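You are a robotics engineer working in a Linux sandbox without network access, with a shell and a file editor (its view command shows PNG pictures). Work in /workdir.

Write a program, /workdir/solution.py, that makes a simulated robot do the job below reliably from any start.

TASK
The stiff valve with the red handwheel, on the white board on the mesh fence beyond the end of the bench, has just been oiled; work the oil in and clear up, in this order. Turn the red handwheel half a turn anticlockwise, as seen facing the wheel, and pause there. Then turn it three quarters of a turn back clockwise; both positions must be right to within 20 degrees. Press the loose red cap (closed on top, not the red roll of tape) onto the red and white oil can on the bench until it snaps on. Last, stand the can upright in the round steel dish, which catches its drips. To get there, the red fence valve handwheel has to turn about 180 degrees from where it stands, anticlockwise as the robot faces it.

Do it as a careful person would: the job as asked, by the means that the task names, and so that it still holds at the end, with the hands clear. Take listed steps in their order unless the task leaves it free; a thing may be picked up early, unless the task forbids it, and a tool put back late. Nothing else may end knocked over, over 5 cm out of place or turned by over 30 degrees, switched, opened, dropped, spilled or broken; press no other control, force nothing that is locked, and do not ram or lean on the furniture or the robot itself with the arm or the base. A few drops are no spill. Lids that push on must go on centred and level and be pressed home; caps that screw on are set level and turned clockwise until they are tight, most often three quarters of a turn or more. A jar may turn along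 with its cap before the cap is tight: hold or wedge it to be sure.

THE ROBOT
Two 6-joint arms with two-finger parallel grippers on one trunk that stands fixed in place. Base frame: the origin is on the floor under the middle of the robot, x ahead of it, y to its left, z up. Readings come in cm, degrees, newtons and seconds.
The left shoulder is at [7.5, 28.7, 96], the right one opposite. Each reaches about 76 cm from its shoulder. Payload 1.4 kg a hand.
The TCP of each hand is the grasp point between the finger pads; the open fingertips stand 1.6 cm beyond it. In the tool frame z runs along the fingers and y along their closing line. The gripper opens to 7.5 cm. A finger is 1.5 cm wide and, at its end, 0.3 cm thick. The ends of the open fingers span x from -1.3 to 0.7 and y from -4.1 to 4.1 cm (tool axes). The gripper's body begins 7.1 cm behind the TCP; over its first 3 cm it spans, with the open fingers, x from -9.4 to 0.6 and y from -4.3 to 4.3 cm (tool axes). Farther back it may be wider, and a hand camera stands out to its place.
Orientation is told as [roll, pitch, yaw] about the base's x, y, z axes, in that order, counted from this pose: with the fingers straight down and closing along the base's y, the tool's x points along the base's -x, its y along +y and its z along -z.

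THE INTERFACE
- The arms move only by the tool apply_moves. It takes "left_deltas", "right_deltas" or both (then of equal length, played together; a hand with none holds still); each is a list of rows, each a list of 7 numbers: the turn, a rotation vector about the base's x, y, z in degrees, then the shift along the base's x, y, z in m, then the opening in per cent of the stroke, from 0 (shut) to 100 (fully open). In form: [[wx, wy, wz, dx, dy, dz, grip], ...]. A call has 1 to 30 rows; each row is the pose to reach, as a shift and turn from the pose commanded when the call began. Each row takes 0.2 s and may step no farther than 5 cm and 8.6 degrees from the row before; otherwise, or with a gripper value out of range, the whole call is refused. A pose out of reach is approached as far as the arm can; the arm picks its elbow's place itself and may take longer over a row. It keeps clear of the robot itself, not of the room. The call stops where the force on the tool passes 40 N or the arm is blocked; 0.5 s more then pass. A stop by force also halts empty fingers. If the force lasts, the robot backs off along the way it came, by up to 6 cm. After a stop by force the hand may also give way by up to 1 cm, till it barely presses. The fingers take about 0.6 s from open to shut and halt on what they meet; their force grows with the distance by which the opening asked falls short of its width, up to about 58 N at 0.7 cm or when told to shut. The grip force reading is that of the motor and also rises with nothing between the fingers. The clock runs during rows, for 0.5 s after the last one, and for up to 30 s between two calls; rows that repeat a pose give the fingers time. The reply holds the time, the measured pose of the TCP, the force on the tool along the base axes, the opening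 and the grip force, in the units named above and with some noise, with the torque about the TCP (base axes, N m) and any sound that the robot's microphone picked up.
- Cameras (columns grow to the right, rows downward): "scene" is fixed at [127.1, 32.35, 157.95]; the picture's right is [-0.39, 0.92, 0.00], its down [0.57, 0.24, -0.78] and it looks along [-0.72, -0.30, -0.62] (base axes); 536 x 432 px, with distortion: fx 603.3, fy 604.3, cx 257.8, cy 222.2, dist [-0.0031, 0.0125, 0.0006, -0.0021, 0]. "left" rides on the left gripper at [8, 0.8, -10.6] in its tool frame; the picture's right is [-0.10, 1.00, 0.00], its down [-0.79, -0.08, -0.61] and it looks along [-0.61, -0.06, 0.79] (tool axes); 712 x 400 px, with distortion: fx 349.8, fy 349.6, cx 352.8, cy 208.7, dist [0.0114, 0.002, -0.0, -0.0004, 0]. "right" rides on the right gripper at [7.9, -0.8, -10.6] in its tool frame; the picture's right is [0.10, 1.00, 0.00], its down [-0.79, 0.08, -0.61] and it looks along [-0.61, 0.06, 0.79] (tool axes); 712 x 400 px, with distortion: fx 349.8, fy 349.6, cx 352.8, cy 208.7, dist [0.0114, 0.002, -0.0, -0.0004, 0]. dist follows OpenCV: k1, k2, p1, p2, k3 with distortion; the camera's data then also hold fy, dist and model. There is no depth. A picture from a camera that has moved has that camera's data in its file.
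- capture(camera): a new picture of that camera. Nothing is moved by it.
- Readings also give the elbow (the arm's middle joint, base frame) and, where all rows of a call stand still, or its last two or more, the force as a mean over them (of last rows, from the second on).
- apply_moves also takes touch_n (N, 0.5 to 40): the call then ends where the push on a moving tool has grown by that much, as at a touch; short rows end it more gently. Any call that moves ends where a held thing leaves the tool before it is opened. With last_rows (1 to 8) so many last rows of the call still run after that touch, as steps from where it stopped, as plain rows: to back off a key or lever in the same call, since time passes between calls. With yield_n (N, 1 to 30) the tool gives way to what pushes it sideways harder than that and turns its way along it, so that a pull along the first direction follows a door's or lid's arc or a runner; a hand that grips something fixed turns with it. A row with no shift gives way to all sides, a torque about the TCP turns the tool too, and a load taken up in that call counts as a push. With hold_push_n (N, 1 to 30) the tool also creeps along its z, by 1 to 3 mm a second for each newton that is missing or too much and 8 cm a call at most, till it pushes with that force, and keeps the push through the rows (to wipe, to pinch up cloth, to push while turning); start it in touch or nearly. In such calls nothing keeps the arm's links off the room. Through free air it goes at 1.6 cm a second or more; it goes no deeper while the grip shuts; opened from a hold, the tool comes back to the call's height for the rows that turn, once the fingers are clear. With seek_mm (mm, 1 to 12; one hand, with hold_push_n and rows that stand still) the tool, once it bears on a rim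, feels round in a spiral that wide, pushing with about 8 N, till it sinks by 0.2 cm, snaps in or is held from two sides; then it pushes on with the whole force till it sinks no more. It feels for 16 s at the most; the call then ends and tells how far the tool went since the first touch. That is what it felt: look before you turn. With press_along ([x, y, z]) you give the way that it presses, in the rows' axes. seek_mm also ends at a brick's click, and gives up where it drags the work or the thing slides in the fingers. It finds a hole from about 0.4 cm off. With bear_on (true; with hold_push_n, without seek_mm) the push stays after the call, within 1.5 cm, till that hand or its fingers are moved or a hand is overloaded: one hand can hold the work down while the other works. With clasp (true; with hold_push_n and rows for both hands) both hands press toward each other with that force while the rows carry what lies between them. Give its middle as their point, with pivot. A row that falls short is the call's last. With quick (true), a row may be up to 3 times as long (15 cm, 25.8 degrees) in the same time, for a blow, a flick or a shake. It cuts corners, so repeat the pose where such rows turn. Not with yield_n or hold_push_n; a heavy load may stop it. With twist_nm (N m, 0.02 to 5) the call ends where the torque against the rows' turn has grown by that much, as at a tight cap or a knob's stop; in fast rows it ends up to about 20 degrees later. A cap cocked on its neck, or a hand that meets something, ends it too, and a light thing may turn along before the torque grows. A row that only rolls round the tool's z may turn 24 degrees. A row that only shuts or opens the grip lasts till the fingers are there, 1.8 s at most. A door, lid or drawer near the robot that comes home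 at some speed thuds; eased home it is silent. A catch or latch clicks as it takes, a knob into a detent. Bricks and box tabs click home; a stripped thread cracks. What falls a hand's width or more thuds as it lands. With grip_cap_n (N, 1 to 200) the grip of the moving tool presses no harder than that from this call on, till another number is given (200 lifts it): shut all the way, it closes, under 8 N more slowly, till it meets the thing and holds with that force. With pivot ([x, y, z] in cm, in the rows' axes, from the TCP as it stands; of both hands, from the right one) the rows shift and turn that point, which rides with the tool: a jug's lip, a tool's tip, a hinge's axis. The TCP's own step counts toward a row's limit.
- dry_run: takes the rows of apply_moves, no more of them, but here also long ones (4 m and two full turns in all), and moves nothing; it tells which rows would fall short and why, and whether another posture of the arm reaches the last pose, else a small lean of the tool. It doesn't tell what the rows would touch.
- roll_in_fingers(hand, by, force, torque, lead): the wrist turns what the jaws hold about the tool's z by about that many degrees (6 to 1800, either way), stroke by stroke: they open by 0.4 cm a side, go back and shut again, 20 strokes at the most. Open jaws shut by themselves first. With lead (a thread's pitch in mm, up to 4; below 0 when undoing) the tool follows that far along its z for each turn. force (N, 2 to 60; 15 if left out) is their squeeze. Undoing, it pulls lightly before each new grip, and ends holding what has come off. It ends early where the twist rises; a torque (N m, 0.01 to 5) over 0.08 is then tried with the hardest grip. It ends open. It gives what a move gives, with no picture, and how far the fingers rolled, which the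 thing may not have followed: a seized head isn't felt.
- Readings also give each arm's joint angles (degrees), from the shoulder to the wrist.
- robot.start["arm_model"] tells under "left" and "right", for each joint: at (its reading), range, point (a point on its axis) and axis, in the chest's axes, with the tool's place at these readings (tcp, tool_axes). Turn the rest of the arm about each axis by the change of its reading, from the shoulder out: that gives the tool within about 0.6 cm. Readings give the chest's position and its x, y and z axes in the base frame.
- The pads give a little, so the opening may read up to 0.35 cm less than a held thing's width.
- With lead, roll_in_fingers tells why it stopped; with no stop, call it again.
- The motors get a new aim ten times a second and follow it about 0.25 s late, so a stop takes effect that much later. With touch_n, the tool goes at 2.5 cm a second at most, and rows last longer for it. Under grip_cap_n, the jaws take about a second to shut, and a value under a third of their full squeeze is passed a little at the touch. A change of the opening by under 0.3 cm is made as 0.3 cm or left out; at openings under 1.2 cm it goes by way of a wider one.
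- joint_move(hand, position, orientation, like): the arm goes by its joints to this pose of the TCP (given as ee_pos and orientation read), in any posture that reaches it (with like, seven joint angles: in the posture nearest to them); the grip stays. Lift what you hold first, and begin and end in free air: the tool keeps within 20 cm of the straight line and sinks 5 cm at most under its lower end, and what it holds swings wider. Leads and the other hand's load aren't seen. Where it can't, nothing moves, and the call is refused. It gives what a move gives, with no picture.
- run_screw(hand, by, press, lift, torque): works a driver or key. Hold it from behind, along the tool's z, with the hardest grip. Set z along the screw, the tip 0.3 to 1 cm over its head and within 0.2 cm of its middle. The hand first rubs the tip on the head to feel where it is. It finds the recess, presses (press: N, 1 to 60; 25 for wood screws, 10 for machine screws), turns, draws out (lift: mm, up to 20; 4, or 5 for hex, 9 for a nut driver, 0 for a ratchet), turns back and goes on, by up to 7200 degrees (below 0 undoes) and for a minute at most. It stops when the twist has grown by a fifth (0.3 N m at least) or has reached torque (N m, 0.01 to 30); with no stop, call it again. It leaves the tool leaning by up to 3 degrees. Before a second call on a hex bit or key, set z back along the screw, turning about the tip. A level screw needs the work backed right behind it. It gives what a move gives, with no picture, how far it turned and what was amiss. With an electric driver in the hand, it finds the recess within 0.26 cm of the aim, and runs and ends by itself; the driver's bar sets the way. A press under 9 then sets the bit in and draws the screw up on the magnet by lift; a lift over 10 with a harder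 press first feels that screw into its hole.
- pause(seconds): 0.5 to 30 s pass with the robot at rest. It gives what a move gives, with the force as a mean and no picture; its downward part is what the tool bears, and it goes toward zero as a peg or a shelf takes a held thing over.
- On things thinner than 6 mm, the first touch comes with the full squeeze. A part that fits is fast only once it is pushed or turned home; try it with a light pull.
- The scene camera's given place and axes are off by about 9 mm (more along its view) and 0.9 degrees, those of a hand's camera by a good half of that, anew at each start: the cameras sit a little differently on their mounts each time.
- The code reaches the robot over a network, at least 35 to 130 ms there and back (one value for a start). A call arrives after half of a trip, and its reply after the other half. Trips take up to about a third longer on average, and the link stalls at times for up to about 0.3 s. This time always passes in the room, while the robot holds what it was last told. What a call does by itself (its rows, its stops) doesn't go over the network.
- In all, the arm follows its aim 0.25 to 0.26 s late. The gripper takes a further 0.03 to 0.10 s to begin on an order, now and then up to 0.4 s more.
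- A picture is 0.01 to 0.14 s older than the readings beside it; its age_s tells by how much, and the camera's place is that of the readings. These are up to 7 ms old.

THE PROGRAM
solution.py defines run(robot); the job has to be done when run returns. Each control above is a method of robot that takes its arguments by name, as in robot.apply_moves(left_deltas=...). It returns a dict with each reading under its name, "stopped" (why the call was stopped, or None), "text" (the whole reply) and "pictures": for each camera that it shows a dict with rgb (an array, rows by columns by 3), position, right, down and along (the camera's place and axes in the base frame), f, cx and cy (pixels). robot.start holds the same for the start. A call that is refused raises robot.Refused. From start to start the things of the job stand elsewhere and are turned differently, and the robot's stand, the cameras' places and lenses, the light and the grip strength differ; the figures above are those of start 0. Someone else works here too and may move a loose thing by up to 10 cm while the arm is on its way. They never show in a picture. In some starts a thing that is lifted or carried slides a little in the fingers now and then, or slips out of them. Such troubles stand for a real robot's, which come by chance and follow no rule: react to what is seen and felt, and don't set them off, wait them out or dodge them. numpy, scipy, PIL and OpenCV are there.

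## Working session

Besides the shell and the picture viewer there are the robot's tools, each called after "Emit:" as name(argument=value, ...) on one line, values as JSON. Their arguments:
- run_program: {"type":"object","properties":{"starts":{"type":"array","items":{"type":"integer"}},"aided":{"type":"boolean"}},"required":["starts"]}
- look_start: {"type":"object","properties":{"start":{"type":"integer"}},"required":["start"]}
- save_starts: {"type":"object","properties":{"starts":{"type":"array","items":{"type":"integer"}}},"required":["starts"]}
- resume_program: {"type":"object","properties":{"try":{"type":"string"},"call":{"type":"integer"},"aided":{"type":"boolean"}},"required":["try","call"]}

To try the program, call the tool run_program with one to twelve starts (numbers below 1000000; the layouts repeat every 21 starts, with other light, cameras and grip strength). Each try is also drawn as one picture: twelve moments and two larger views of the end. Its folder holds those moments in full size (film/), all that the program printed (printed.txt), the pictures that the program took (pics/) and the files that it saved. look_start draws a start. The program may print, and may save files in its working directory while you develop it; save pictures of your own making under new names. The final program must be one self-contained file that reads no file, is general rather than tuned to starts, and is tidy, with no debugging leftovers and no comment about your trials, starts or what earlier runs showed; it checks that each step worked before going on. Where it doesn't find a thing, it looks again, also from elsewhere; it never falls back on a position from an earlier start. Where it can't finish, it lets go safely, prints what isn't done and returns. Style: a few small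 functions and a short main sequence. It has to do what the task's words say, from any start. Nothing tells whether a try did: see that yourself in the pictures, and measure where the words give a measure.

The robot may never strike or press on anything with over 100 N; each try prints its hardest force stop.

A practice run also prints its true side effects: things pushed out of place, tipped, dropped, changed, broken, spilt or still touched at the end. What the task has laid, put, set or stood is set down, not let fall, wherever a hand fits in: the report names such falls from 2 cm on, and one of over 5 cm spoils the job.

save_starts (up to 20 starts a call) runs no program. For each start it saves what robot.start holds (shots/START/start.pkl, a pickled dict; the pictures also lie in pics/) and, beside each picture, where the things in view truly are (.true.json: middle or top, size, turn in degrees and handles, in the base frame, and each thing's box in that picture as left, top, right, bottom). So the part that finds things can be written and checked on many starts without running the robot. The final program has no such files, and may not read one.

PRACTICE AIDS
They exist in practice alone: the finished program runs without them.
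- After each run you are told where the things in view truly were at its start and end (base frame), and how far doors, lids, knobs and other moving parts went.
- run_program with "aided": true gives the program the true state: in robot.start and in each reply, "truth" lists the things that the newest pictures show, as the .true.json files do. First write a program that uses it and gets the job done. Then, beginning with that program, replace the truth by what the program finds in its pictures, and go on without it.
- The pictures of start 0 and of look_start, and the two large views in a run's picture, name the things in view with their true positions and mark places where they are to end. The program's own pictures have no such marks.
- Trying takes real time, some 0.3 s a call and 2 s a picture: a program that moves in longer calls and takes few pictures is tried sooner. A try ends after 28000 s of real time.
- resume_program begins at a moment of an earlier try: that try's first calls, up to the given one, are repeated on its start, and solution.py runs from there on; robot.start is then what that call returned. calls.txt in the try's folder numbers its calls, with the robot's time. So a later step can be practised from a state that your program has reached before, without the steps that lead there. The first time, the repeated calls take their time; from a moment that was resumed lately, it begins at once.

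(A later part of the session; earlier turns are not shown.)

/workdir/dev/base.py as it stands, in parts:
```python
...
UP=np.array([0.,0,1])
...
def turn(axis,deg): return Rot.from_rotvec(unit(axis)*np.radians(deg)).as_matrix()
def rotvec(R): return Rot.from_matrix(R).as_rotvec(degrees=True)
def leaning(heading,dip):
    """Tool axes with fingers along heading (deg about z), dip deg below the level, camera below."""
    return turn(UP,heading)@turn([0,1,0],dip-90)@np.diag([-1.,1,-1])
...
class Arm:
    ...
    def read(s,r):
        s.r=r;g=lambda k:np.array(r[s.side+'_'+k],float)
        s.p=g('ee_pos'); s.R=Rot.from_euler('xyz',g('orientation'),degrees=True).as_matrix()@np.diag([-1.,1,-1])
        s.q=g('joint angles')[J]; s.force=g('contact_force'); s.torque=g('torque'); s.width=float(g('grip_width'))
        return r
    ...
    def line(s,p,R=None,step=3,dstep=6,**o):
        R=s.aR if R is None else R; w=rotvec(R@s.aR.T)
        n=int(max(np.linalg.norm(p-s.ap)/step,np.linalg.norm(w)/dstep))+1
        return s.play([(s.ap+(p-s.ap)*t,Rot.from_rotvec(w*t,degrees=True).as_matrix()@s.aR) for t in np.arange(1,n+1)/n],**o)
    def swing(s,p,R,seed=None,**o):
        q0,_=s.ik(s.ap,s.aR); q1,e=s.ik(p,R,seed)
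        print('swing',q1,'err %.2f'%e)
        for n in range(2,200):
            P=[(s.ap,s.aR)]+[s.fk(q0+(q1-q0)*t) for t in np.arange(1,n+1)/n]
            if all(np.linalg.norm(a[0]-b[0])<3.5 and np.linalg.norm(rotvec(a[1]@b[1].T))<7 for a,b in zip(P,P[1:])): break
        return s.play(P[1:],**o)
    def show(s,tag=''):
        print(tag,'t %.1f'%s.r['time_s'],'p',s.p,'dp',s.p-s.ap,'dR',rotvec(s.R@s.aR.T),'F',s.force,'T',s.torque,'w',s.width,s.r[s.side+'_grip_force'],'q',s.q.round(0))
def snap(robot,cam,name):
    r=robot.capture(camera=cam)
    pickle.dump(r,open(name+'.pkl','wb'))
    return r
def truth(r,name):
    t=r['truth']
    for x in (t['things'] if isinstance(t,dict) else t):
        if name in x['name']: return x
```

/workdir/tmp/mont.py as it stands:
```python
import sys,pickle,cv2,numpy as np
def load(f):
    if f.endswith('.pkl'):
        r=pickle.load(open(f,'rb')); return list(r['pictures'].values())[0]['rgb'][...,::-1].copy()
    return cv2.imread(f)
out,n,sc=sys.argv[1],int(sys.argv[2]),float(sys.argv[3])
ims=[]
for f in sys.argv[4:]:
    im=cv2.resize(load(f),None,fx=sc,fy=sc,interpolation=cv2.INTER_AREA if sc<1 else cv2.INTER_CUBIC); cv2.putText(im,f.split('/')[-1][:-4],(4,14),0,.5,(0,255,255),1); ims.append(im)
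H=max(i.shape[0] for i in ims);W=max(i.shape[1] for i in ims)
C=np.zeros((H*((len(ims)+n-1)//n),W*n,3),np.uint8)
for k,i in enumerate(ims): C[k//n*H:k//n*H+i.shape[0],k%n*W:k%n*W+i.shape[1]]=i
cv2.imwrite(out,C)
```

Emit:
run_program(starts=[19], aided=true)

```text
start 19: the program ran to its end; ended at 40 s after 36 calls; force stops 0; side effects: none; picture: runs/006_start19/film.png
truly, at the start (base frame, cm): red fence valve handwheel middle [40.9, -31.3, 68.4], turned to 360.0 degrees (shut 0.0, open 1440.0); penetrating oil can middle [60.0, 20.1, 80.1], turned 127.0 degrees; steel parts dish middle [43.6, 31.6, 74.1], turned 178.0 degrees; red tie tab middle [52.5, -33.1, 76.9], turned to -0.0 degrees (shut 0.0, open 25.0); lid middle [66.5, 8.5, 74.3], turned 135.0 degrees
truly, at the end (base frame, cm): red fence valve handwheel middle [40.9, -31.3, 68.4], turned to 390.3 degrees (shut 0.0, open 1440.0); penetrating oil can middle [60.0, 20.1, 80.1], turned 127.0 degrees; steel parts dish middle [43.6, 31.6, 74.1], turned 178.0 degrees; white valve adapter middle [74.5, 45.7, 74.8], turned -150.0 degrees; green bench valve handwheel middle [87.3, 38.5, 80.6], turned to 0.0 degrees (shut 0.0, open 1440.0); red tie tab middle [52.5, -33.1, 76.9], turned to -0.0 degrees (shut 0.0, open 25.0); brass test port cap middle [79.3, 15.4, 78.9], turned 135.0 degrees; lid middle [66.5, 8.5, 74.3], turned 135.0 degrees; adjustable spanner middle [84.4, 61.3, 72.8], turned -143.0 degrees; yellow cable tie tail middle [60.3, -40.9, 73.2], turned to -0.0 degrees (shut 0.0, open 30.0); flat screwdriver middle [91.8, 56.7, 73.5], turned -130.0 degrees; relief valve ring middle [103.9, 55.2, 82.6], slid to -0.0 (shut 0.0, open 0.6)
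truly, parts that move: red fence valve handwheel turns from 0 (shut) to 1440 (open) degrees: 360 at the start, 360 to 446.6 on the way, 390.3 at the end; red tie tab turns from 0 (shut) to 25 (open) degrees: -0 at the start, -0 to -0 on the way, -0 at the end; yellow cable tie tail turns from 0 (shut) to 30 (open) degrees: -0 at the start, -0 to -0 on the way, -0 at the end; green bench valve handwheel turns from 0 (shut) to 1440 (open) degrees: 0 at the start, 0 to 0 on the way, 0 at the end; relief valve ring slides from 0 (shut) to 6 (open) mm: -0 at the start, -0 to -0 on the way, -0 at the end
 lobes t 20.8 p [ 41.08 -31.41  67.34] dp [-0.07  0.14 -0.28] dR [0.02 0.12 0.33] F [ 1.5  0.9 -0.4] T [-0.19 -0.04 -0.11] w 5.14 54.3 q [  9.  48. 137. -35. 125.  44.]
    now 418.0 None
turn t 22.9 p [ 40.78 -31.45  67.59] dp [-0.09  0.38 -0.14] dR [1.71 0.01 0.07] F [-2.7 -2.   2.3] T [ 0.06  0.05 -0.11] w 5.14 54.2 q [ 16.  56. 112.   8. 140.  46.]
    now 446.6 None
turn back t 26.1 p [ 41.08 -31.27  67.24] dp [-0.34  0.01 -0.49] dR [-0.66  2.06  0.39] F [ 3.8  1.2 -1. ] T [-0.17  0.05  0.05] w 5.14 53.7 q [ -1.  58. 149. -76. 104.  49.]
    now 390.4 None
open t 27.7 p [ 41.49 -31.23  67.7 ] dp [ 0.07  0.05 -0.03] dR [-0.58  0.33  0.28] F [1.6 0.  1.4] T [-0.04  0.12  0.05] w 7.51 0.0 q [ -1.  58. 149. -78. 104.  50.]
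    now 390.3 None
swing [-6.45 25.2  92.51  2.3  88.75 -0.72] err 0.00
 t 33.7 p [62.06 35.87 98.81] dp [ 0.06 -0.13  0.81] dR [ 0.01 -0.6   0.31] F [ 1.1 -1.4  2.4] T [0.   0.1  0.08] w 7.51 0.0 q [-6. 25. 92.  3. 89. -0.]
 t 35.3 p [68.67 36.11 88.21] dp [-0.33  0.11  0.21] dR [0.03 0.5  0.09] F [-5.  -0.7  0.9] T [-0.03  0.11 -0.02] w 7.51 0.1 q [ -6.  46.  91. -26.  89.  -0.]
 t 36.5 p [69.05 36.13 81.53] dp [0.05 0.13 0.53] dR [ 0.03  0.   -0.11] F [-2.9  0.1  2.2] T [-0.02  0.14  0.01] w 7.51 0.2 q [ -6.  55.  91. -36.  89.  -0.]
STOP stopped in row 3 (left hand): the force on the tool changed by as much as was asked; the commanded pose now lies on the row's line, as far along as the tool got
probe t 38.0 p [68.9  36.08 80.41] dp [0. 0. 0.] dR [0. 0. 0.] F [ 0.   0.8 -0.3] T [-0.04  0.02 -0.01] w 7.51 0.1 q [ -6.  57.  91. -38.  89.  -0.]
time_s: 38.0
left_ee_pos: [68.9, 36.08, 80.41]
left_orientation: [0.1, -69.7, 4.8]
left_contact_force: [0.0, 0.8, -0.3]
left_torque: [-0.04, 0.02, -0.01]
left_grip_width: 7.51
left_grip_force: 0.1
left_joint angles: [-5.7, 56.9, 0.0, 91.0, -37.6, 89.3, -0.3]
left_elbow: [30.01, 32.4, 110.4]
right_ee_pos: [34.77, -25.41, 90.88]
right_orientation: [0.4, -29.8, -44.9]
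right_contact_force: [-0.3, 0.6, 0.2]
right_torque: [-0.03, 0.0, 0.0]
right_grip_width: 7.51
right_grip_force: 0.1
right_joint angles: [16.6, -2.9, 0.0, 124.5, 42.7, 115.7, 57.9]
right_elbow: [6.61, -29.81, 122.39]
left joints allow a turn about the tool's z of: [110.0, -120.0]
chest position: [0.0, -0.02, 96.01]
chest axes: [[1.0, 0.0, 0.0], [0.0, 1.0, 0.0], [0.0, 0.0, 1.0]]
stopped in row 3 (left hand): the force on the tool changed by as much as was asked; the commanded pose now lies on the row's line, as far along as the tool got
```

```bash
cd /workdir/runs/006_start19; head -18 printed.txt; python3 ../../tmp/mont.py ../../tmp/m.png 3 0.7 w0{0,1,2,3,4,6,7,8,9}.pkl
```

```text
swing [ 17.08  -2.24 123.9   43.21 116.22  58.55] err 0.00
pre t 4.3 p [ 38.23 -28.35  72.07] dp [0.08 0.2  0.21] dR [0.53 0.03 0.15] F [-1.1  0.3  3.4] T [ 0.05  0.06 -0.02] w 7.51 0.1 q [ 16.  34. 143. -23. 128.  52.]
    now 360.0 None
pre30 t 6.3 p [ 36.98 -29.76  71.52] dp [0.05 0.01 0.12] dR [-0.33 -0.08  0.35] F [1.5 2.  3.7] T [-0.06  0.11 -0.03] w 7.51 0.1 q [  3.  50. 163. -84. 107.  52.]
    now 360.0 None
in t 8.2 p [ 41.65 -31.2   68.17] dp [0.23 0.08 0.44] dR [ 0.13 -0.85 -0.08] F [-1.4  1.9  0.3] T [-0.02 -0.09 -0.1 ] w 7.51 0.1 q [ -1.  58. 150. -80. 104.  50.]
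    now 360.0 None
grip t 10.2 p [ 41.23 -31.47  67.71] dp [-0.2  -0.19 -0.02] dR [-0.57  0.33 -0.62] F [-1.  -0.5  0.1] T [ 0.   -0.1   0.01] w 5.03 54.2 q [ -1.  59. 150. -79. 105.  50.]
    now 360.1 None
turn10 t 11.9 p [ 41.21 -31.45  67.79] dp [-0.04  0.    0.16] dR [ 0.35 -0.8  -0.41] F [-4.9 -0.2  0.4] T [ 0.08 -0.26  0.02] w 5.03 53.8 q [  6.  49. 143. -50. 118.  46.]
    now 378.6 None
turn-10 t 13.5 p [ 41.14 -31.47  67.91] dp [0.09 0.18 0.28] dR [ 0.78 -0.76 -0.  ] F [-4.1 -0.1  5.4] T [ 0.14  0.13 -0.14] w 5.03 53.8 q [ 12.  48. 130. -21. 131.  44.]
    now 398.1 None
turn-30 t 15.2 p [ 41.08 -31.52  68.05] dp [0.2  0.3  0.32] dR [ 0.77 -0.51 -0.07] F [-5.1 -1.8  5.5] T [ 0.09 -0.1  -0.04] w 5.03 53.4 q [ 16.  55. 112.   9. 142.  47.]
    now 418.1 None
open t 16.8 p [ 41.1  -31.57  68.07] dp [0.23 0.25 0.34] dR [ 0.69 -0.49 -0.03] F [-1.5 -1.1  2.5] T [ 0.06  0.04 -0.03] w 7.51 0.1 q [ 16.  55. 112.   9. 142.  47.]
    now 418.1 None
back t 19.0 p [ 40.93 -31.59  67.28] dp [-0.22 -0.04 -0.34] dR [-0.64  0.77  0.11] F [ 1.5  1.4 -2.1] T [-0.06  0.06 -0.04] w 7.51 0.0 q [  9.  48. 136. -34. 125.  44.]
```

View /workdir/tmp/m.png

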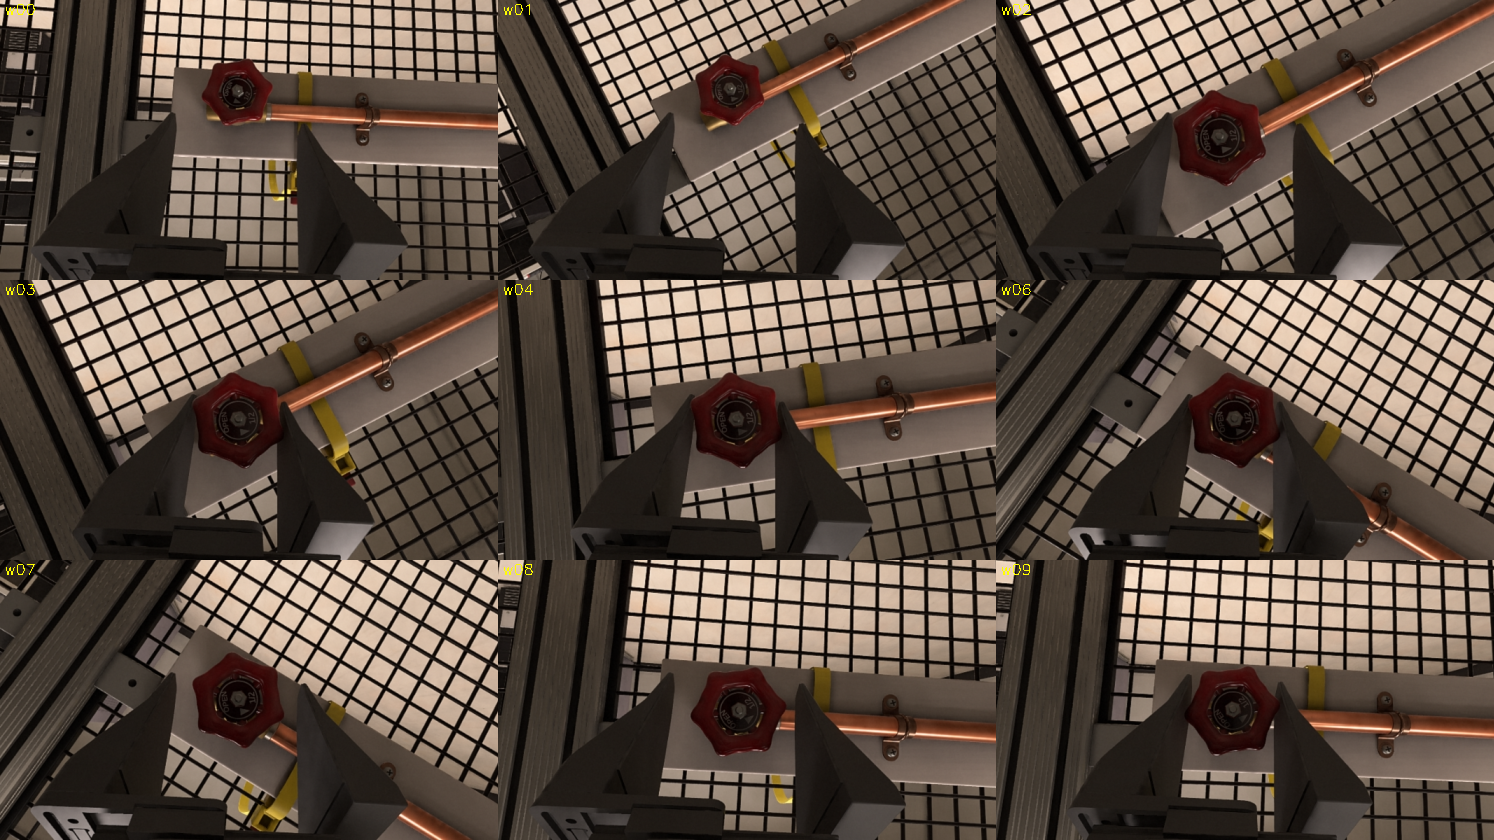

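```bash
cd /workdir; cat > dev/e4.py <<'E'
def run(robot):
    L,Rt=Arm(robot,'left'),Arm(robot,'right')
    w=np.array(truth(robot.start,'handwheel')['centre']); cap=w+[25.6,39.8,5.9]
    can=np.array(truth(robot.start,'oil can')['centre'])
    k=[0]
    def see(tag):
        L.show(tag);r=snap(robot,'left',f'c{k[0]:02d}');k[0]+=1
    hd=lambda p:np.degrees(np.arctan2(p[1]-30,p[0]-6))
    h=hd(cap);f=turn(UP,h)@[1,0,0];R=leaning(h,42)
    L.swing(np.array([42,22,104.]),leaning(-10,70));see('survey')
    L.swing(cap-10*f+26*UP,leaning(h,60));see('survey2')
    L.line(cap-3*f+22*UP,R)
    L.line(cap-3*f+7*UP,R);see('above')
    L.line(cap-3.5*f+1*UP,R,step=1.5);see('short')
    L.line(cap-3*f+22*UP,R)
    h=hd(can);f=turn(UP,h)@[1,0,0];R=leaning(h,42)
    L.line(can+14*UP,R);see('over can')
    L.line(can+10*UP-1*f,R);see('over can')
    L.line(can+20*UP,R)
    P=np.array([72,42,0.])
    L.swing(P+[-4,0,98.],leaning(10,30));L.show()
    L.line(P+88*UP,leaning(10,20));L.show()
    L.line(P+81*UP);L.show()
    for z in np.arange(80,73.5,-1.):
        r=L.line(P+z*UP,step=.5);L.show('probe')
        if r['stopped'] or L.force[2]>12:break
    snap(robot,'left','g2');snap(robot,'scene','gs2')
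    L.line(P+90*UP)
E
cat dev/base.py dev/e4.py > solution.py
```

```text
(no output)
```

Emit:
run_program(starts=[10], aided=true)

```text
start 10: the program ran to its end; ended at 29 s after 27 calls; force stops 0; side effects: none; picture: runs/007_start10/film.png
truly, at the start (base frame, cm): red fence valve handwheel middle [40.9, -31.3, 68.4], turned to 360.0 degrees (shut 0.0, open 1440.0); penetrating oil can middle [48.8, 20.8, 80.1], turned -46.0 degrees; steel parts dish middle [49.6, 41.6, 74.1], turned -78.0 degrees; red tie tab middle [52.5, -33.1, 76.9], turned to -0.0 degrees (shut 0.0, open 25.0)
truly, at the end (base frame, cm): red fence valve handwheel middle [40.9, -31.3, 68.4], turned to 360.0 degrees (shut 0.0, open 1440.0); penetrating oil can middle [48.8, 20.8, 80.1], turned -46.0 degrees; steel parts dish middle [49.5, 41.6, 74.1], turned -78.0 degrees; white valve adapter middle [68.9, 51.3, 74.8], turned -150.0 degrees; green bench valve handwheel middle [87.3, 38.5, 80.6], turned to 0.0 degrees (shut 0.0, open 1440.0); copper elbow middle [56.6, 56.6, 73.2], turned 135.0 degrees; copper elbow middle [65.1, 65.1, 73.2], turned 135.0 degrees; brass test port cap middle [79.3, 15.4, 78.9], turned 135.0 degrees; adjustable spanner middle [78.8, 66.8, 72.8], turned -143.0 degrees; flat screwdriver middle [86.3, 62.2, 73.5], turned -130.0 degrees; relief valve ring middle [103.9, 55.2, 82.6], slid to -0.0 (shut 0.0, open 0.6); lid middle [66.5, 8.5, 74.3], turned 135.0 degrees; red tie tab middle [52.5, -33.1, 76.9], turned to -0.0 degrees (shut 0.0, open 25.0)
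truly, parts that move: red fence valve handwheel turns from 0 (shut) to 1440 (open) degrees: 360 at the start, 360 to 360 on the way, 360 at the end; red tie tab turns from 0 (shut) to 25 (open) degrees: -0 at the start, -0 to -0 on the way, -0 at the end; green bench valve handwheel turns from 0 (shut) to 1440 (open) degrees: 0 at the start, 0 to 0 on the way, 0 at the end; relief valve ring slides from 0 (shut) to 6 (open) mm: -0 at the start, -0 to -0 on the way, -0 at the end
  0.22] dR [-0.06  0.21 -0.13] F [-8.6  1.7 -5.6] T [-0.05  0.02  0.04] w 7.51 0.1 q [12. 14. 75. 72. 91.  2.]
swing [19.57 58.15 13.77 77.83 90.    0.  ] err 0.11
survey2 t 3.7 p [ 56.95  12.18 100.27] dp [-0.07  0.31  0.01] dR [0.2  0.3  0.41] F [-3.9  1.7 -1.2] T [ 0.   -0.1   0.04] w 7.51 0.1 q [19. 56. 17. 76. 90.  0.]
above t 6.9 p [63.94  9.51 82.24] dp [0.27 0.01 0.94] dR [-0.2  -0.57 -0.04] F [-3.3  1.5  2. ] T [0.08 0.1  0.01] w 7.51 0.0 q [20. 54. 74.  4. 90.  0.]
short t 8.5 p [63.5   9.63 76.17] dp [ 0.3  -0.04  0.87] dR [-0.2  -0.57 -0.04] F [ 0.5 -0.9  1.1] T [0.03 0.1  0.05] w 7.51 0.0 q [20. 60. 77. -6. 90.  0.]
over can t 12.7 p [48.76 20.84 93.74] dp [-0.04  0.04 -0.36] dR [ 0.1   0.8  -0.14] F [ 6.3 -2.2  0.4] T [-0.01  0.09  0.09] w 7.51 0.0 q [ 12.   8. 117.   8.  90.  -0.]
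over can t 13.7 p [47.86 21.04 90.74] dp [0.04 0.03 0.64] dR [-0.21 -0.67 -0.04] F [ 1.9 -1.9  3. ] T [0.01 0.11 0.05] w 7.51 0.2 q [ 12.   8. 125.  -2.  90.  -0.]
swing [-11.18  41.22  67.15  11.63  88.98  -0.59] err 0.00
 t 17.5 p [67.69 41.99 97.86] dp [-0.31 -0.01 -0.14] dR [ 0.08  0.12 -0.13] F [-11.4  -2.2  -1.7] T [-0.01 -0.04  0.06] w 7.51 0.0 q [-11.  40.  69.  11.  89.  -1.]
 t 18.9 p [72.09 42.36 88.82] dp [0.09 0.36 0.82] dR [ 0.28 -0.66 -0.13] F [-4.2  0.   2.1] T [-0.01  0.08 -0.07] w 7.51 0.0 q [-11.  54.  76. -20.  89.  -0.]
 t 20.0 p [72.1  42.21 82.14] dp [0.1  0.21 1.14] dR [ 0.32 -0.86 -0.33] F [-1.   0.5  2.2] T [ 0.03  0.1  -0.04] w 7.51 0.0 q [-11.  62.  77. -29.  89.  -0.]
probe t 21.2 p [72.15 42.23 81.14] dp [0.15 0.23 1.14] dR [ 0.35 -1.06 -0.23] F [-5.4 -0.2  3. ] T [-0.02  0.04 -0.01] w 7.51 0.1 q [-11.  63.  77. -31.  89.  -0.]
probe t 22.4 p [72.3  42.12 80.32] dp [0.3  0.12 1.32] dR [ 0.4  -1.35 -0.33] F [-5.7 -0.5  3.5] T [ 0.01  0.   -0.04] w 7.51 0.1 q [-10.  65.  76. -32.  89.  -0.]
probe t 23.5 p [72.05 42.07 78.91] dp [0.05 0.07 0.91] dR [ 0.25 -0.67 -0.32] F [-4.1  0.   1.7] T [-0.02  0.06 -0.03] w 7.51 0.1 q [-10.  66.  76. -33.  89.  -0.]
probe t 24.7 p [72.01 42.05 77.88] dp [0.01 0.05 0.88] dR [ 0.15 -0.28 -0.42] F [-6.9 -1.   4.8] T [-0.04  0.38 -0.02] w 7.51 0.1 q [-10.  68.  75. -33.  89.  -0.]
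probe t 25.9 p [72.37 42.12 77.97] dp [0.37 0.12 1.97] dR [ 0.27 -0.77 -0.32] F [-8.7 -1.6  6.9] T [-0.11  0.73 -0.1 ] w 7.51 0.0 q [-10.  68.  74. -33.  89.  -0.]
probe t 27.0 p [72.55 42.22 77.94] dp [0.55 0.22 2.94] dR [ 0.35 -1.06 -0.23] F [-10.5  -1.   12.6] T [-0.34  1.83 -0.06] w 7.51 0.1 q [-10.  69.  74. -33.  89.  -0.]
```

```bash
cd /workdir/runs/007_start10; python3 ../../tmp/mont.py ../../tmp/m.png 2 1 c0{0,1,2,3,4,5}.pkl
```

```text
(no output)
```

View /workdir/tmp/m.png

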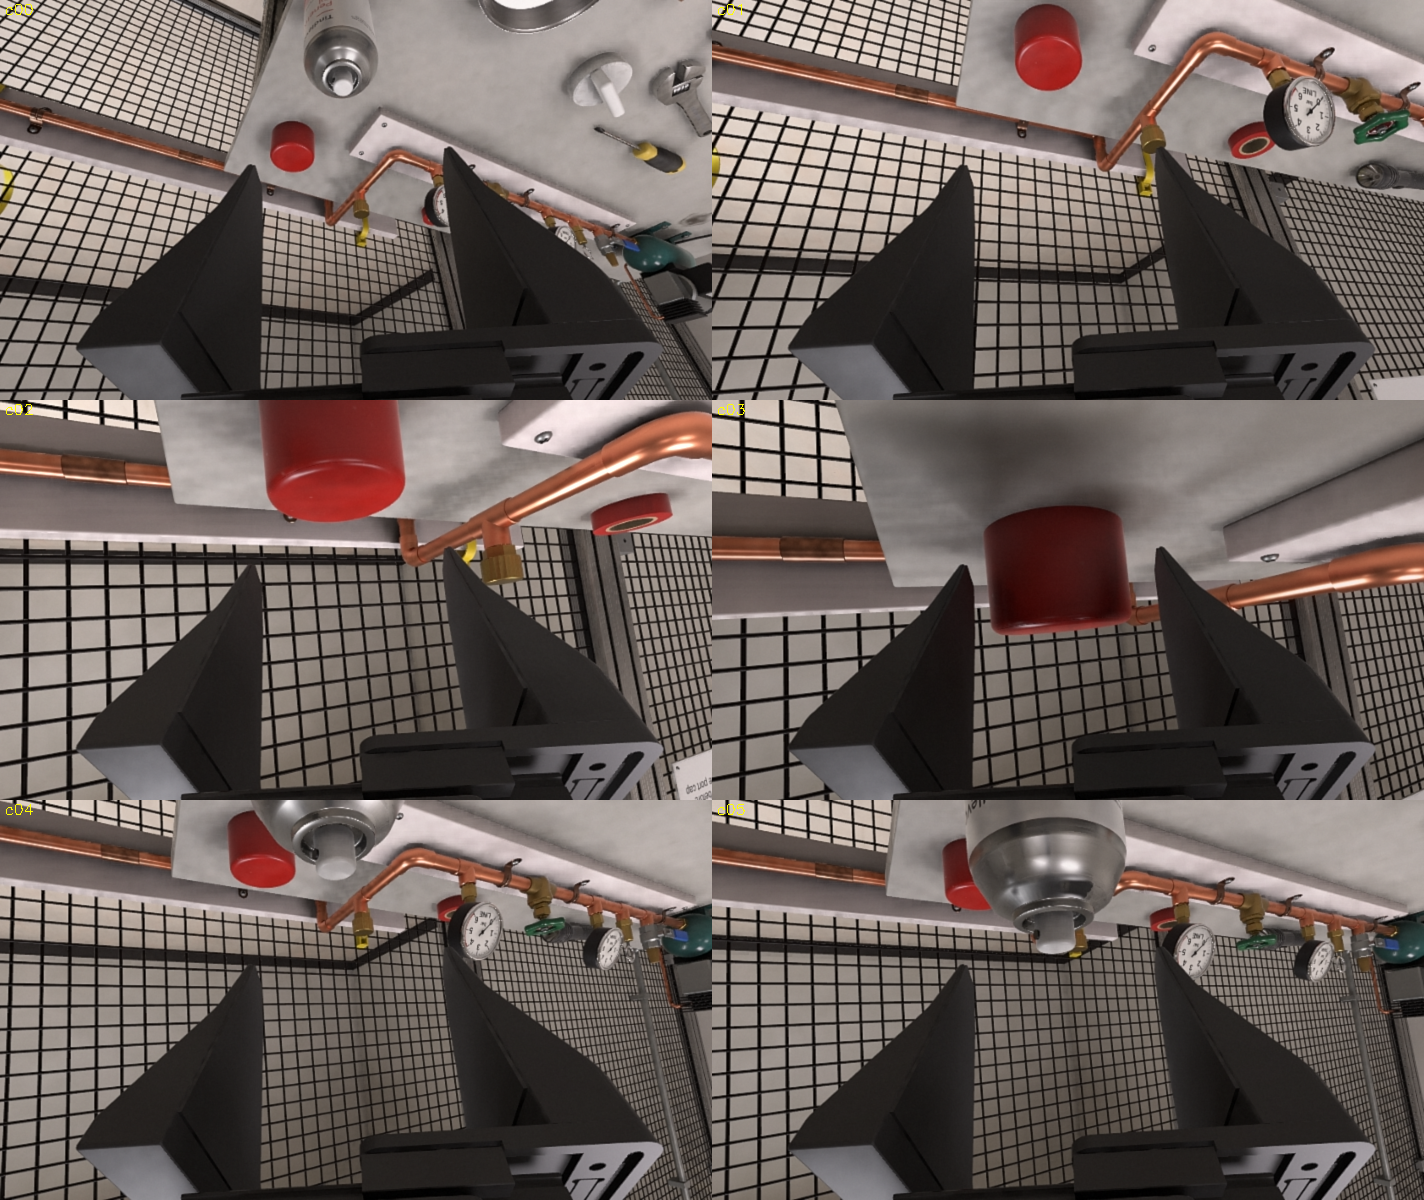

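```bash
cd /workdir; cat > dev/vis.py <<'E'
class View:
    """A picture without distortion, with the camera's place and axes (columns: right, down, along)."""
    def __init__(s,pic):
        s.K=np.array([[pic['f'],0,pic['cx']],[0,pic.get('fy',pic['f']),pic['cy']],[0,0,1]])
        rgb=np.ascontiguousarray(pic['rgb'])
        maps=cv2.initUndistortRectifyMap(s.K,np.array(pic.get('dist',np.zeros(5)),float),None,s.K,rgb.shape[1::-1],cv2.CV_32FC1)
        s.rgb=cv2.remap(rgb,*maps,cv2.INTER_LINEAR,borderMode=cv2.BORDER_REPLICATE)
        s.grey=cv2.cvtColor(s.rgb,cv2.COLOR_RGB2GRAY)
        s.pos=np.array(pic['position'],float)
        s.R=Rot.from_matrix(np.c_[pic['right'],pic['down'],pic['along']]).as_matrix()
    def pixels(s,P):
        c=(P-s.pos)@s.R@s.K.T
        return c[...,:2]/np.maximum(c[...,2:],1e-3)
    def rays(s,uv):
        uv=np.asarray(uv,float)
        return np.concatenate([uv,np.ones(uv.shape[:-1]+(1,))],-1)@np.linalg.inv(s.K).T@s.R.T

def level(view):
    seg=cv2.createLineSegmentDetector().detect((255*(view.grey/255)**.6).astype(np.uint8))[0].reshape(-1,2,2)
    length=np.linalg.norm(seg[:,0]-seg[:,1],axis=1)
    seg,length=seg[length>9],length[length>9]
    a,b=view.rays(seg[:,0]),view.rays(seg[:,1])
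    m=np.cross(a,b); m/=np.linalg.norm(m,axis=1,keepdims=True)
    w=np.minimum(length,80)
    def refine(F,widths):
        for s in np.radians(widths):
            d=m@F; k=np.abs(d).argmin(1); e=d[np.arange(len(d)),k]
            A=np.cross(F.T[k],m); g=w*np.exp(-.5*(e/s)**2)
            H=A.T@(A*g[:,None])
            F=Rot.from_rotvec(np.linalg.solve(H+5*np.eye(3),-A.T@(g*e))).as_matrix()@F
        return g.sum(),F,np.linalg.eigvalsh(H)[0]
    res=[refine(turn(UP,h),[5,5,4,4,3,3,2,2,1.5,1.5,1,1,1]) for h in range(0,90,10)]
    res=[r for r in res if r[1][2,2]>np.cos(np.radians(13))]
    return max(res,key=lambda r:r[0])+(w.sum(),)
E
cat > tmp/t1.py <<'E'
exec(open('dev/base.py').read());exec(open('dev/vis.py').read())
import glob,time
def P(f): return list(pickle.load(open(f,'rb'))['pictures'].values())[0]
for f in sorted(glob.glob('runs/007*/c*.pkl'))+sorted(glob.glob('runs/006*/w*.pkl'))+sorted(glob.glob('runs/004*/w*.pkl')):
    t=time.time();v=View(P(f));sc,F,lam,tot=level(v)
    h=np.degrees(np.arctan2(F[1,0],F[0,0]));dR=turn(UP,45+90*np.round((h-45)/90))@F.T
    print(f,'%.0f/%.0f lam %.0f'%(sc,tot,lam),rotvec(dR),'%.2fs'%(time.time()-t))
for s in range(12):
    st=pickle.load(open(f'shots/{s}/start.pkl','rb'));o=[]
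    for c in('scene','left','right'):
        v=View(st['pictures'][c]);sc,F,lam,tot=level(v)
        h=np.degrees(np.arctan2(F[1,0],F[0,0]));dR=turn(UP,45+90*np.round((h-45)/90))@F.T
        o+=['%.0f/%.0f lam %.0f'%(sc,tot,lam),rotvec(dR).round(1)]
    print(s,*o)
E
python3 tmp/t1.py
```

```text
runs/007_start10/c00.pkl 7088/15484 lam 702 [2.22 1.1  0.13] 0.04s
runs/007_start10/c01.pkl 13245/20486 lam 1559 [3.51 4.24 0.59] 0.04s
runs/007_start10/c02.pkl 13882/20264 lam 613 [2.12 1.77 1.09] 0.03s
runs/007_start10/c03.pkl 9937/14898 lam 406 [1.97 1.63 0.86] 0.03s
runs/007_start10/c04.pkl 9581/16671 lam 868 [1.7  1.75 1.03] 0.04s
runs/007_start10/c05.pkl 9097/16537 lam 750 [1.87 1.85 1.2 ] 0.04s
runs/006_start19/w00.pkl 14639/19539 lam 929 [ 0.12 -2.17 -1.41] 0.04s
runs/006_start19/w01.pkl 14122/18545 lam 916 [ 0.69 -1.72 -1.52] 0.03s
runs/006_start19/w02.pkl 11187/15343 lam 886 [ 0.78 -1.47 -1.53] 0.03s
runs/006_start19/w03.pkl 10980/15161 lam 838 [ 0.6  -1.44 -1.83] 0.03s
runs/006_start19/w04.pkl 10867/15497 lam 590 [ 0.39 -1.78 -1.74] 0.03s
runs/006_start19/w05.pkl 12345/17042 lam 743 [ 0.08 -2.34 -1.47] 0.03s
runs/006_start19/w06.pkl 13335/17460 lam 987 [-0.24 -2.78 -0.67] 0.03s
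runs/006_start19/w07.pkl 12709/16996 lam 862 [-0.22 -2.73 -0.71] 0.03s
runs/006_start19/w08.pkl 12312/16275 lam 769 [ 0.06 -2.1  -1.36] 0.03s
runs/006_start19/w09.pkl 12365/16189 lam 680 [ 0.11 -2.06 -1.39] 0.03s
runs/006_start19/w10.pkl 13646/17915 lam 997 [-0.13 -2.7  -0.8 ] 0.03s
runs/006_start19/w11.pkl 11307/15623 lam 865 [ 0.61 -1.54 -1.49] 0.03s
runs/006_start19/w12.pkl 11112/15533 lam 863 [ 0.7 -1.5 -1.5] 0.03s
runs/004_start18/w0.pkl 14868/19995 lam 847 [-1.23  2.36  1.37] 0.03s
runs/004_start18/w1.pkl 14691/19850 lam 847 [-1.17  2.5   1.32] 0.04s
runs/004_start18/w2.pkl 13248/17780 lam 775 [-0.98  2.41  1.67] 0.03s
runs/004_start18/w3.pkl 12560/17073 lam 801 [-0.82  2.46  1.74] 0.03s
runs/004_start18/ws.pkl 3994/9412 lam 251 [-0.12  0.57 -0.1 ] 0.03s
0 4485/9265 lam 254 [ 0.2  0.5 -0.6] 5994/12138 lam 432 [-0.2 -4.   0.7] 8475/13603 lam 937 [-0.6 -1.7  2. ]
1 3561/8115 lam 237 [-0.9 -0.6  0.5] 5592/10709 lam 500 [1.1 1.6 0.9] 9473/15263 lam 938 [-3.5  1.2 -0.4]
2 3305/8995 lam 132 [0.3 0.1 0.8] 4605/9771 lam 356 [1.1 2.8 2. ] 7996/13658 lam 777 [ 1.1 -0.8 -1.4]
3 3464/8430 lam 146 [ 0.  -0.9 -0.1] 5854/12199 lam 422 [ 0.  -1.2 -0.4] 7708/13276 lam 803 [-3.1  0.   1.9]
4 3843/8084 lam 211 [ 0.2 -0.4 -0.3] 5926/11659 lam 468 [-2.2 -3.1  1. ] 8532/14570 lam 775 [-1.4  1.9 -0.3]
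5 3706/8330 lam 284 [-0.7  0.3 -0.9] 5503/12246 lam 530 [ 1.9 -3.7  3. ] 7546/13841 lam 807 [-0.5 -1.8  2.3]
6 3525/9038 lam 264 [-0.7  0.2  0. ] 6689/12931 lam 428 [-1.7 -0.6  1.5] 7923/14158 lam 781 [-0.8 -1.2 -2.5]
7 3819/9655 lam 198 [ 0.6 -0.3  0.5] 6128/11998 lam 392 [-1.3 -4.6  1.9] 7939/13509 lam 906 [-1.7  1.6 -0.7]
8 4278/9809 lam 195 [-0.1  0.2  0.5] 4689/10620 lam 338 [ 2.7 -1.1 -6.7] 8869/14896 lam 827 [-3.9  1.2  0.2]
9 4106/8555 lam 260 [-0.2  0.  -0.6] 5742/11401 lam 445 [0.3 0.2 0.5] 7244/14821 lam 700 [ 3.4 -4.9 -1.5]
10 3823/8778 lam 199 [ 0.4 -0.7 -0.1] 5423/12136 lam 402 [ 3.1  0.4 -0.3] 8561/15199 lam 868 [ 1.1 -1.9 -1.9]
11 4444/8294 lam 341 [-0.3 -0.1  0.1] 4742/9924 lam 501 [0.9 2.3 1.4] 7180/13594 lam 732 [-0.9 -1.3  0.2]
```

```bash
cd /workdir; cat > tmp/t2.py <<'E'
exec(open('dev/base.py').read());exec(open('dev/vis.py').read())
import glob,time
def P(f): return list(pickle.load(open(f,'rb'))['pictures'].values())[0]
def tips(grey):
    dark=(grey<.42*np.percentile(grey,75)).astype(np.uint8)
    return cv2.morphologyEx(dark,cv2.MORPH_OPEN,cv2.getStructuringElement(cv2.MORPH_ELLIPSE,(5,5)))
rows=[]
for fs in (sorted(glob.glob('runs/007*/c0[01].pkl')),sorted(glob.glob('runs/006*/w0[0].pkl'))+sorted(glob.glob('runs/006*/w0[1].pkl')),sorted(glob.glob('runs/004*/w[01].pkl'))):
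    vs=[View(P(f)) for f in fs]
    d=fs[0].split('/')[1].split('start')[1]
    vs.append(View(pickle.load(open(f'shots/{d}/start.pkl','rb'))['pictures']['left' if '007' in fs[0] else 'right']))
    g=np.max([v.grey for v in vs],0);m=tips(g)
    im=cv2.cvtColor((255*(g/255)**.6).astype(np.uint8),cv2.COLOR_GRAY2BGR)
    big=cv2.resize(np.hstack([im[135:215,215:295],im[135:215,410:490]]),None,fx=5,fy=5,interpolation=cv2.INTER_CUBIC)
    cv2.drawContours(im,cv2.findContours(m,cv2.RETR_LIST,cv2.CHAIN_APPROX_NONE)[0],-1,(0,0,255),1)
    rows.append(np.hstack([im,big]))
cv2.imwrite('tmp/m.png',np.vstack(rows))
E
python3 tmp/t2.py
```

```text
(no output)
```

View /workdir/tmp/m.png

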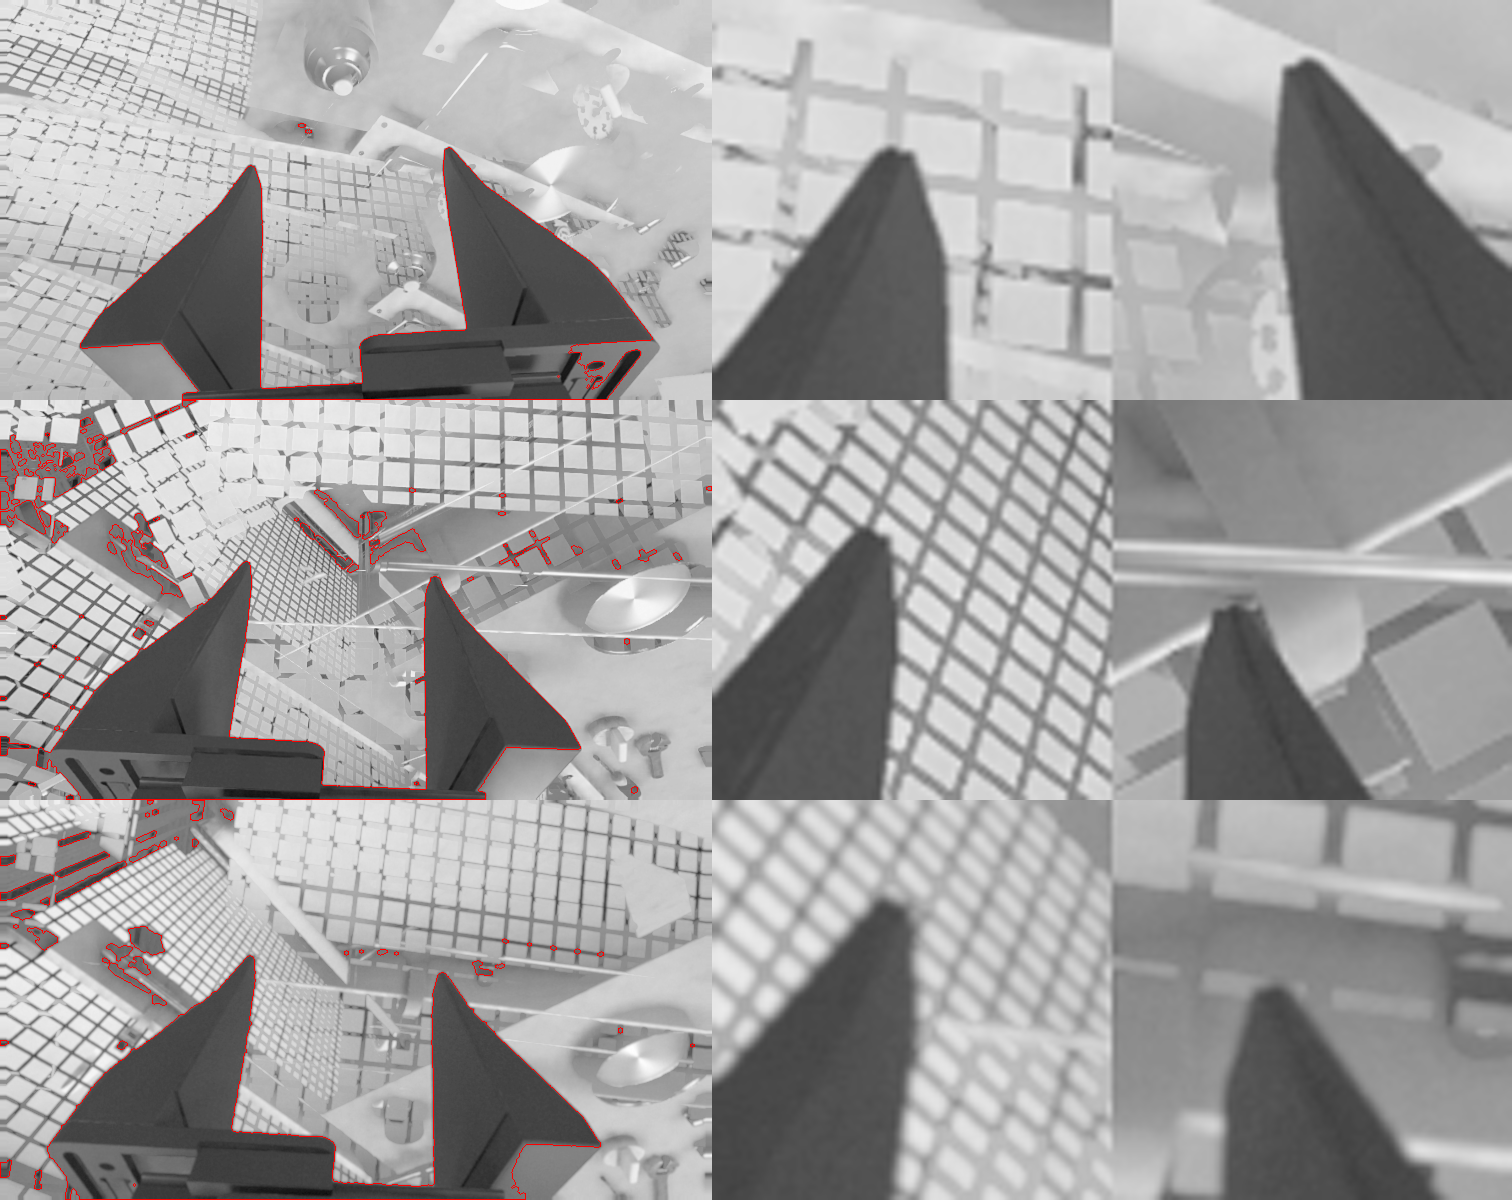

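```bash
cd /workdir; cat >> dev/vis.py <<'E'

def tip_pixels(grey,guesses):
    """Topmost point of the dark finger that stands under each guessed pixel."""
    out=[]
    smooth=cv2.GaussianBlur(grey.astype(np.float32),(0,0),.7)
    for (u,v),side in zip(np.round(guesses).astype(int),(-1,1)):
        box=smooth[v-40:v+75,u-60:u+60]
        finger=np.percentile(box[-20:],20)
        dark=(box<finger+.3*(np.median(box[:35])-finger)).astype(np.uint8)
        dark=cv2.morphologyEx(dark,cv2.MORPH_OPEN,cv2.getStructuringElement(cv2.MORPH_ELLIPSE,(5,5)))
        labels=cv2.connectedComponents(dark)[1]
        y,x=np.nonzero(labels==np.bincount(labels[-20:][dark[-20:]>0],minlength=2).argmax())
        out.append([u-60+x[y<y.min()+4].mean(),v-40+y.min()])
    return np.array(out)
E
cat > tmp/t3.py <<'E'
exec(open('dev/base.py').read());exec(open('dev/vis.py').read())
import glob,time
X=[]
for s in range(40):
    st=pickle.load(open(f'shots/{s}/start.pkl','rb'))
    for h in('left','right'):
        v=View(st['pictures'][h]);R=Rot.from_euler('xyz',st[h+'_orientation'],degrees=True).as_matrix()@np.diag([-1.,1,-1]);p=np.array(st[h+'_ee_pos'])
        g=v.pixels(p+np.array([[0.3,-3.87,1.6],[.3,3.87,1.6]])@R.T)
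        t=tip_pixels(v.grey,g)
        d=v.rays(t)@R;c=R.T@(v.pos-p)
        # scale so that the tips are 7.74 apart with the same depth along the camera's plane
        A=np.c_[-d[0],d[1]];k=np.linalg.lstsq(A,[0,7.74,0],rcond=None)[0]
        P=c+d*k[:,None];X.append(np.r_[P.mean(0),np.linalg.norm(A@k-[0,7.74,0]),h=='left'])
X=np.array(X)
for h in(0,1):
    Y=X[(X[:,4]==h)&(X[:,3]<.2)];print(len(Y),np.median(Y,0),Y.mean(0),Y.std(0))
E
python3 tmp/t3.py
```

```text
37 [ 0.75 -0.14  1.32  0.02  0.  ] [ 0.67 -0.17  1.19  0.03  0.  ] [0.49 0.35 0.56 0.04 0.  ]
36 [0.67 0.09 1.37 0.04 1.  ] [0.76 0.12 1.32 0.05 1.  ] [0.48 0.31 0.52 0.03 0.  ]
```

```bash
cd /workdir; cat >> dev/vis.py <<'E'

TIPS=np.array([[.65,-3.88,1.5],[.65,3.88,1.5]])
def find_tcp(views,p,R):
    """The TCP in the camera's frame, from the open fingertips; views[-1] was taken at the tool pose p, R."""
    v=views[-1]; tips=p+TIPS@R.T
    seen=tip_pixels(np.max([x.grey for x in views],0),v.pixels(tips))
    fit=least_squares(lambda d:(v.pixels(tips+d)-seen).ravel(),np.zeros(3))
    return v.R.T@(p+fit.x-v.pos),fit.x,np.abs(fit.fun).max()
def straighten(v,p,tcp,room):
    sc,F,lam,tot=level(v)
    h=np.degrees(np.arctan2(F[1,0],F[0,0]));dR=turn(UP,room+90*np.round((h-room)/90))@F.T
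    v.R=dR@v.R; v.pos=p-v.R@tcp
    return dR
E
cat > tmp/t4.py <<'E'
exec(open('dev/base.py').read());exec(open('dev/vis.py').read())
import glob,time,re
def P(f): return list(pickle.load(open(f,'rb'))['pictures'].values())[0]
st=pickle.load(open(f'shots/10/start.pkl','rb'));h='left'
R=Rot.from_euler('xyz',st[h+'_orientation'],degrees=True).as_matrix()@np.diag([-1.,1,-1]);p=np.array(st[h+'_ee_pos'])
vs=[View(P(f)) for f in sorted(glob.glob('runs/007*/c0*.pkl'))]
v0=View(st['pictures'][h])
tcp,d,e=find_tcp(vs[:2]+[v0],p,R);print(tcp,d,e)
nom=v0.R.T@(p-v0.pos)
out=[]
for v in vs+[v0]:
    pp=v.pos+v.R@nom; straighten(v,pp,tcp,45)
    print(pp,v.pos)
for v,box in((v0,(330,480,150,330)),(vs[0],(270,420,0,110)),(vs[5],(220,450,0,170))):
    k=4;x0,x1,y0,y1=box
    im=cv2.resize(v.rgb[y0:y1,x0:x1,::-1],None,fx=k,fy=k,interpolation=cv2.INTER_CUBIC)
    for r,z in[(3.3,0),(3.3,12),(1.6,14.7),(.7,16.15)]:
        a=np.linspace(0,6.3,40);uv=v.pixels(np.c_[48.8+r*np.cos(a),20.8+r*np.sin(a),72+z+0*a])
        for q in (uv-[x0,y0]+.5)*k: cv2.circle(im,tuple(q.astype(int)),1,(0,255,0),-1)
    out.append(im)
C=np.zeros((720,2120,3),np.uint8);x=0
for i in out:C[:i.shape[0],x:x+i.shape[1]]=i;x+=i.shape[1]
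cv2.imwrite('tmp/m.png',cv2.resize(C,None,fx=.8,fy=.8))
E
python3 tmp/t4.py
```

```text
[-0.12 -0.62 12.83] [-0.54 -0.1   0.06] 0.345999539607476
[ 41.81  22.2  104.16] [ 31.79  24.54 111.86]
[56.86 12.28 99.86] [ 46.64  16.36 106.5 ]
[63.92  9.48 82.15] [52.15 14.24 84.16]
[63.49  9.56 76.09] [51.74 14.39 78.05]
[48.74 20.86 93.64] [36.5  24.09 95.87]
[47.81 21.05 90.59] [35.52 24.24 92.55]
[29.28 15.88 99.3 ] [ 22.01  16.26 109.88]
```

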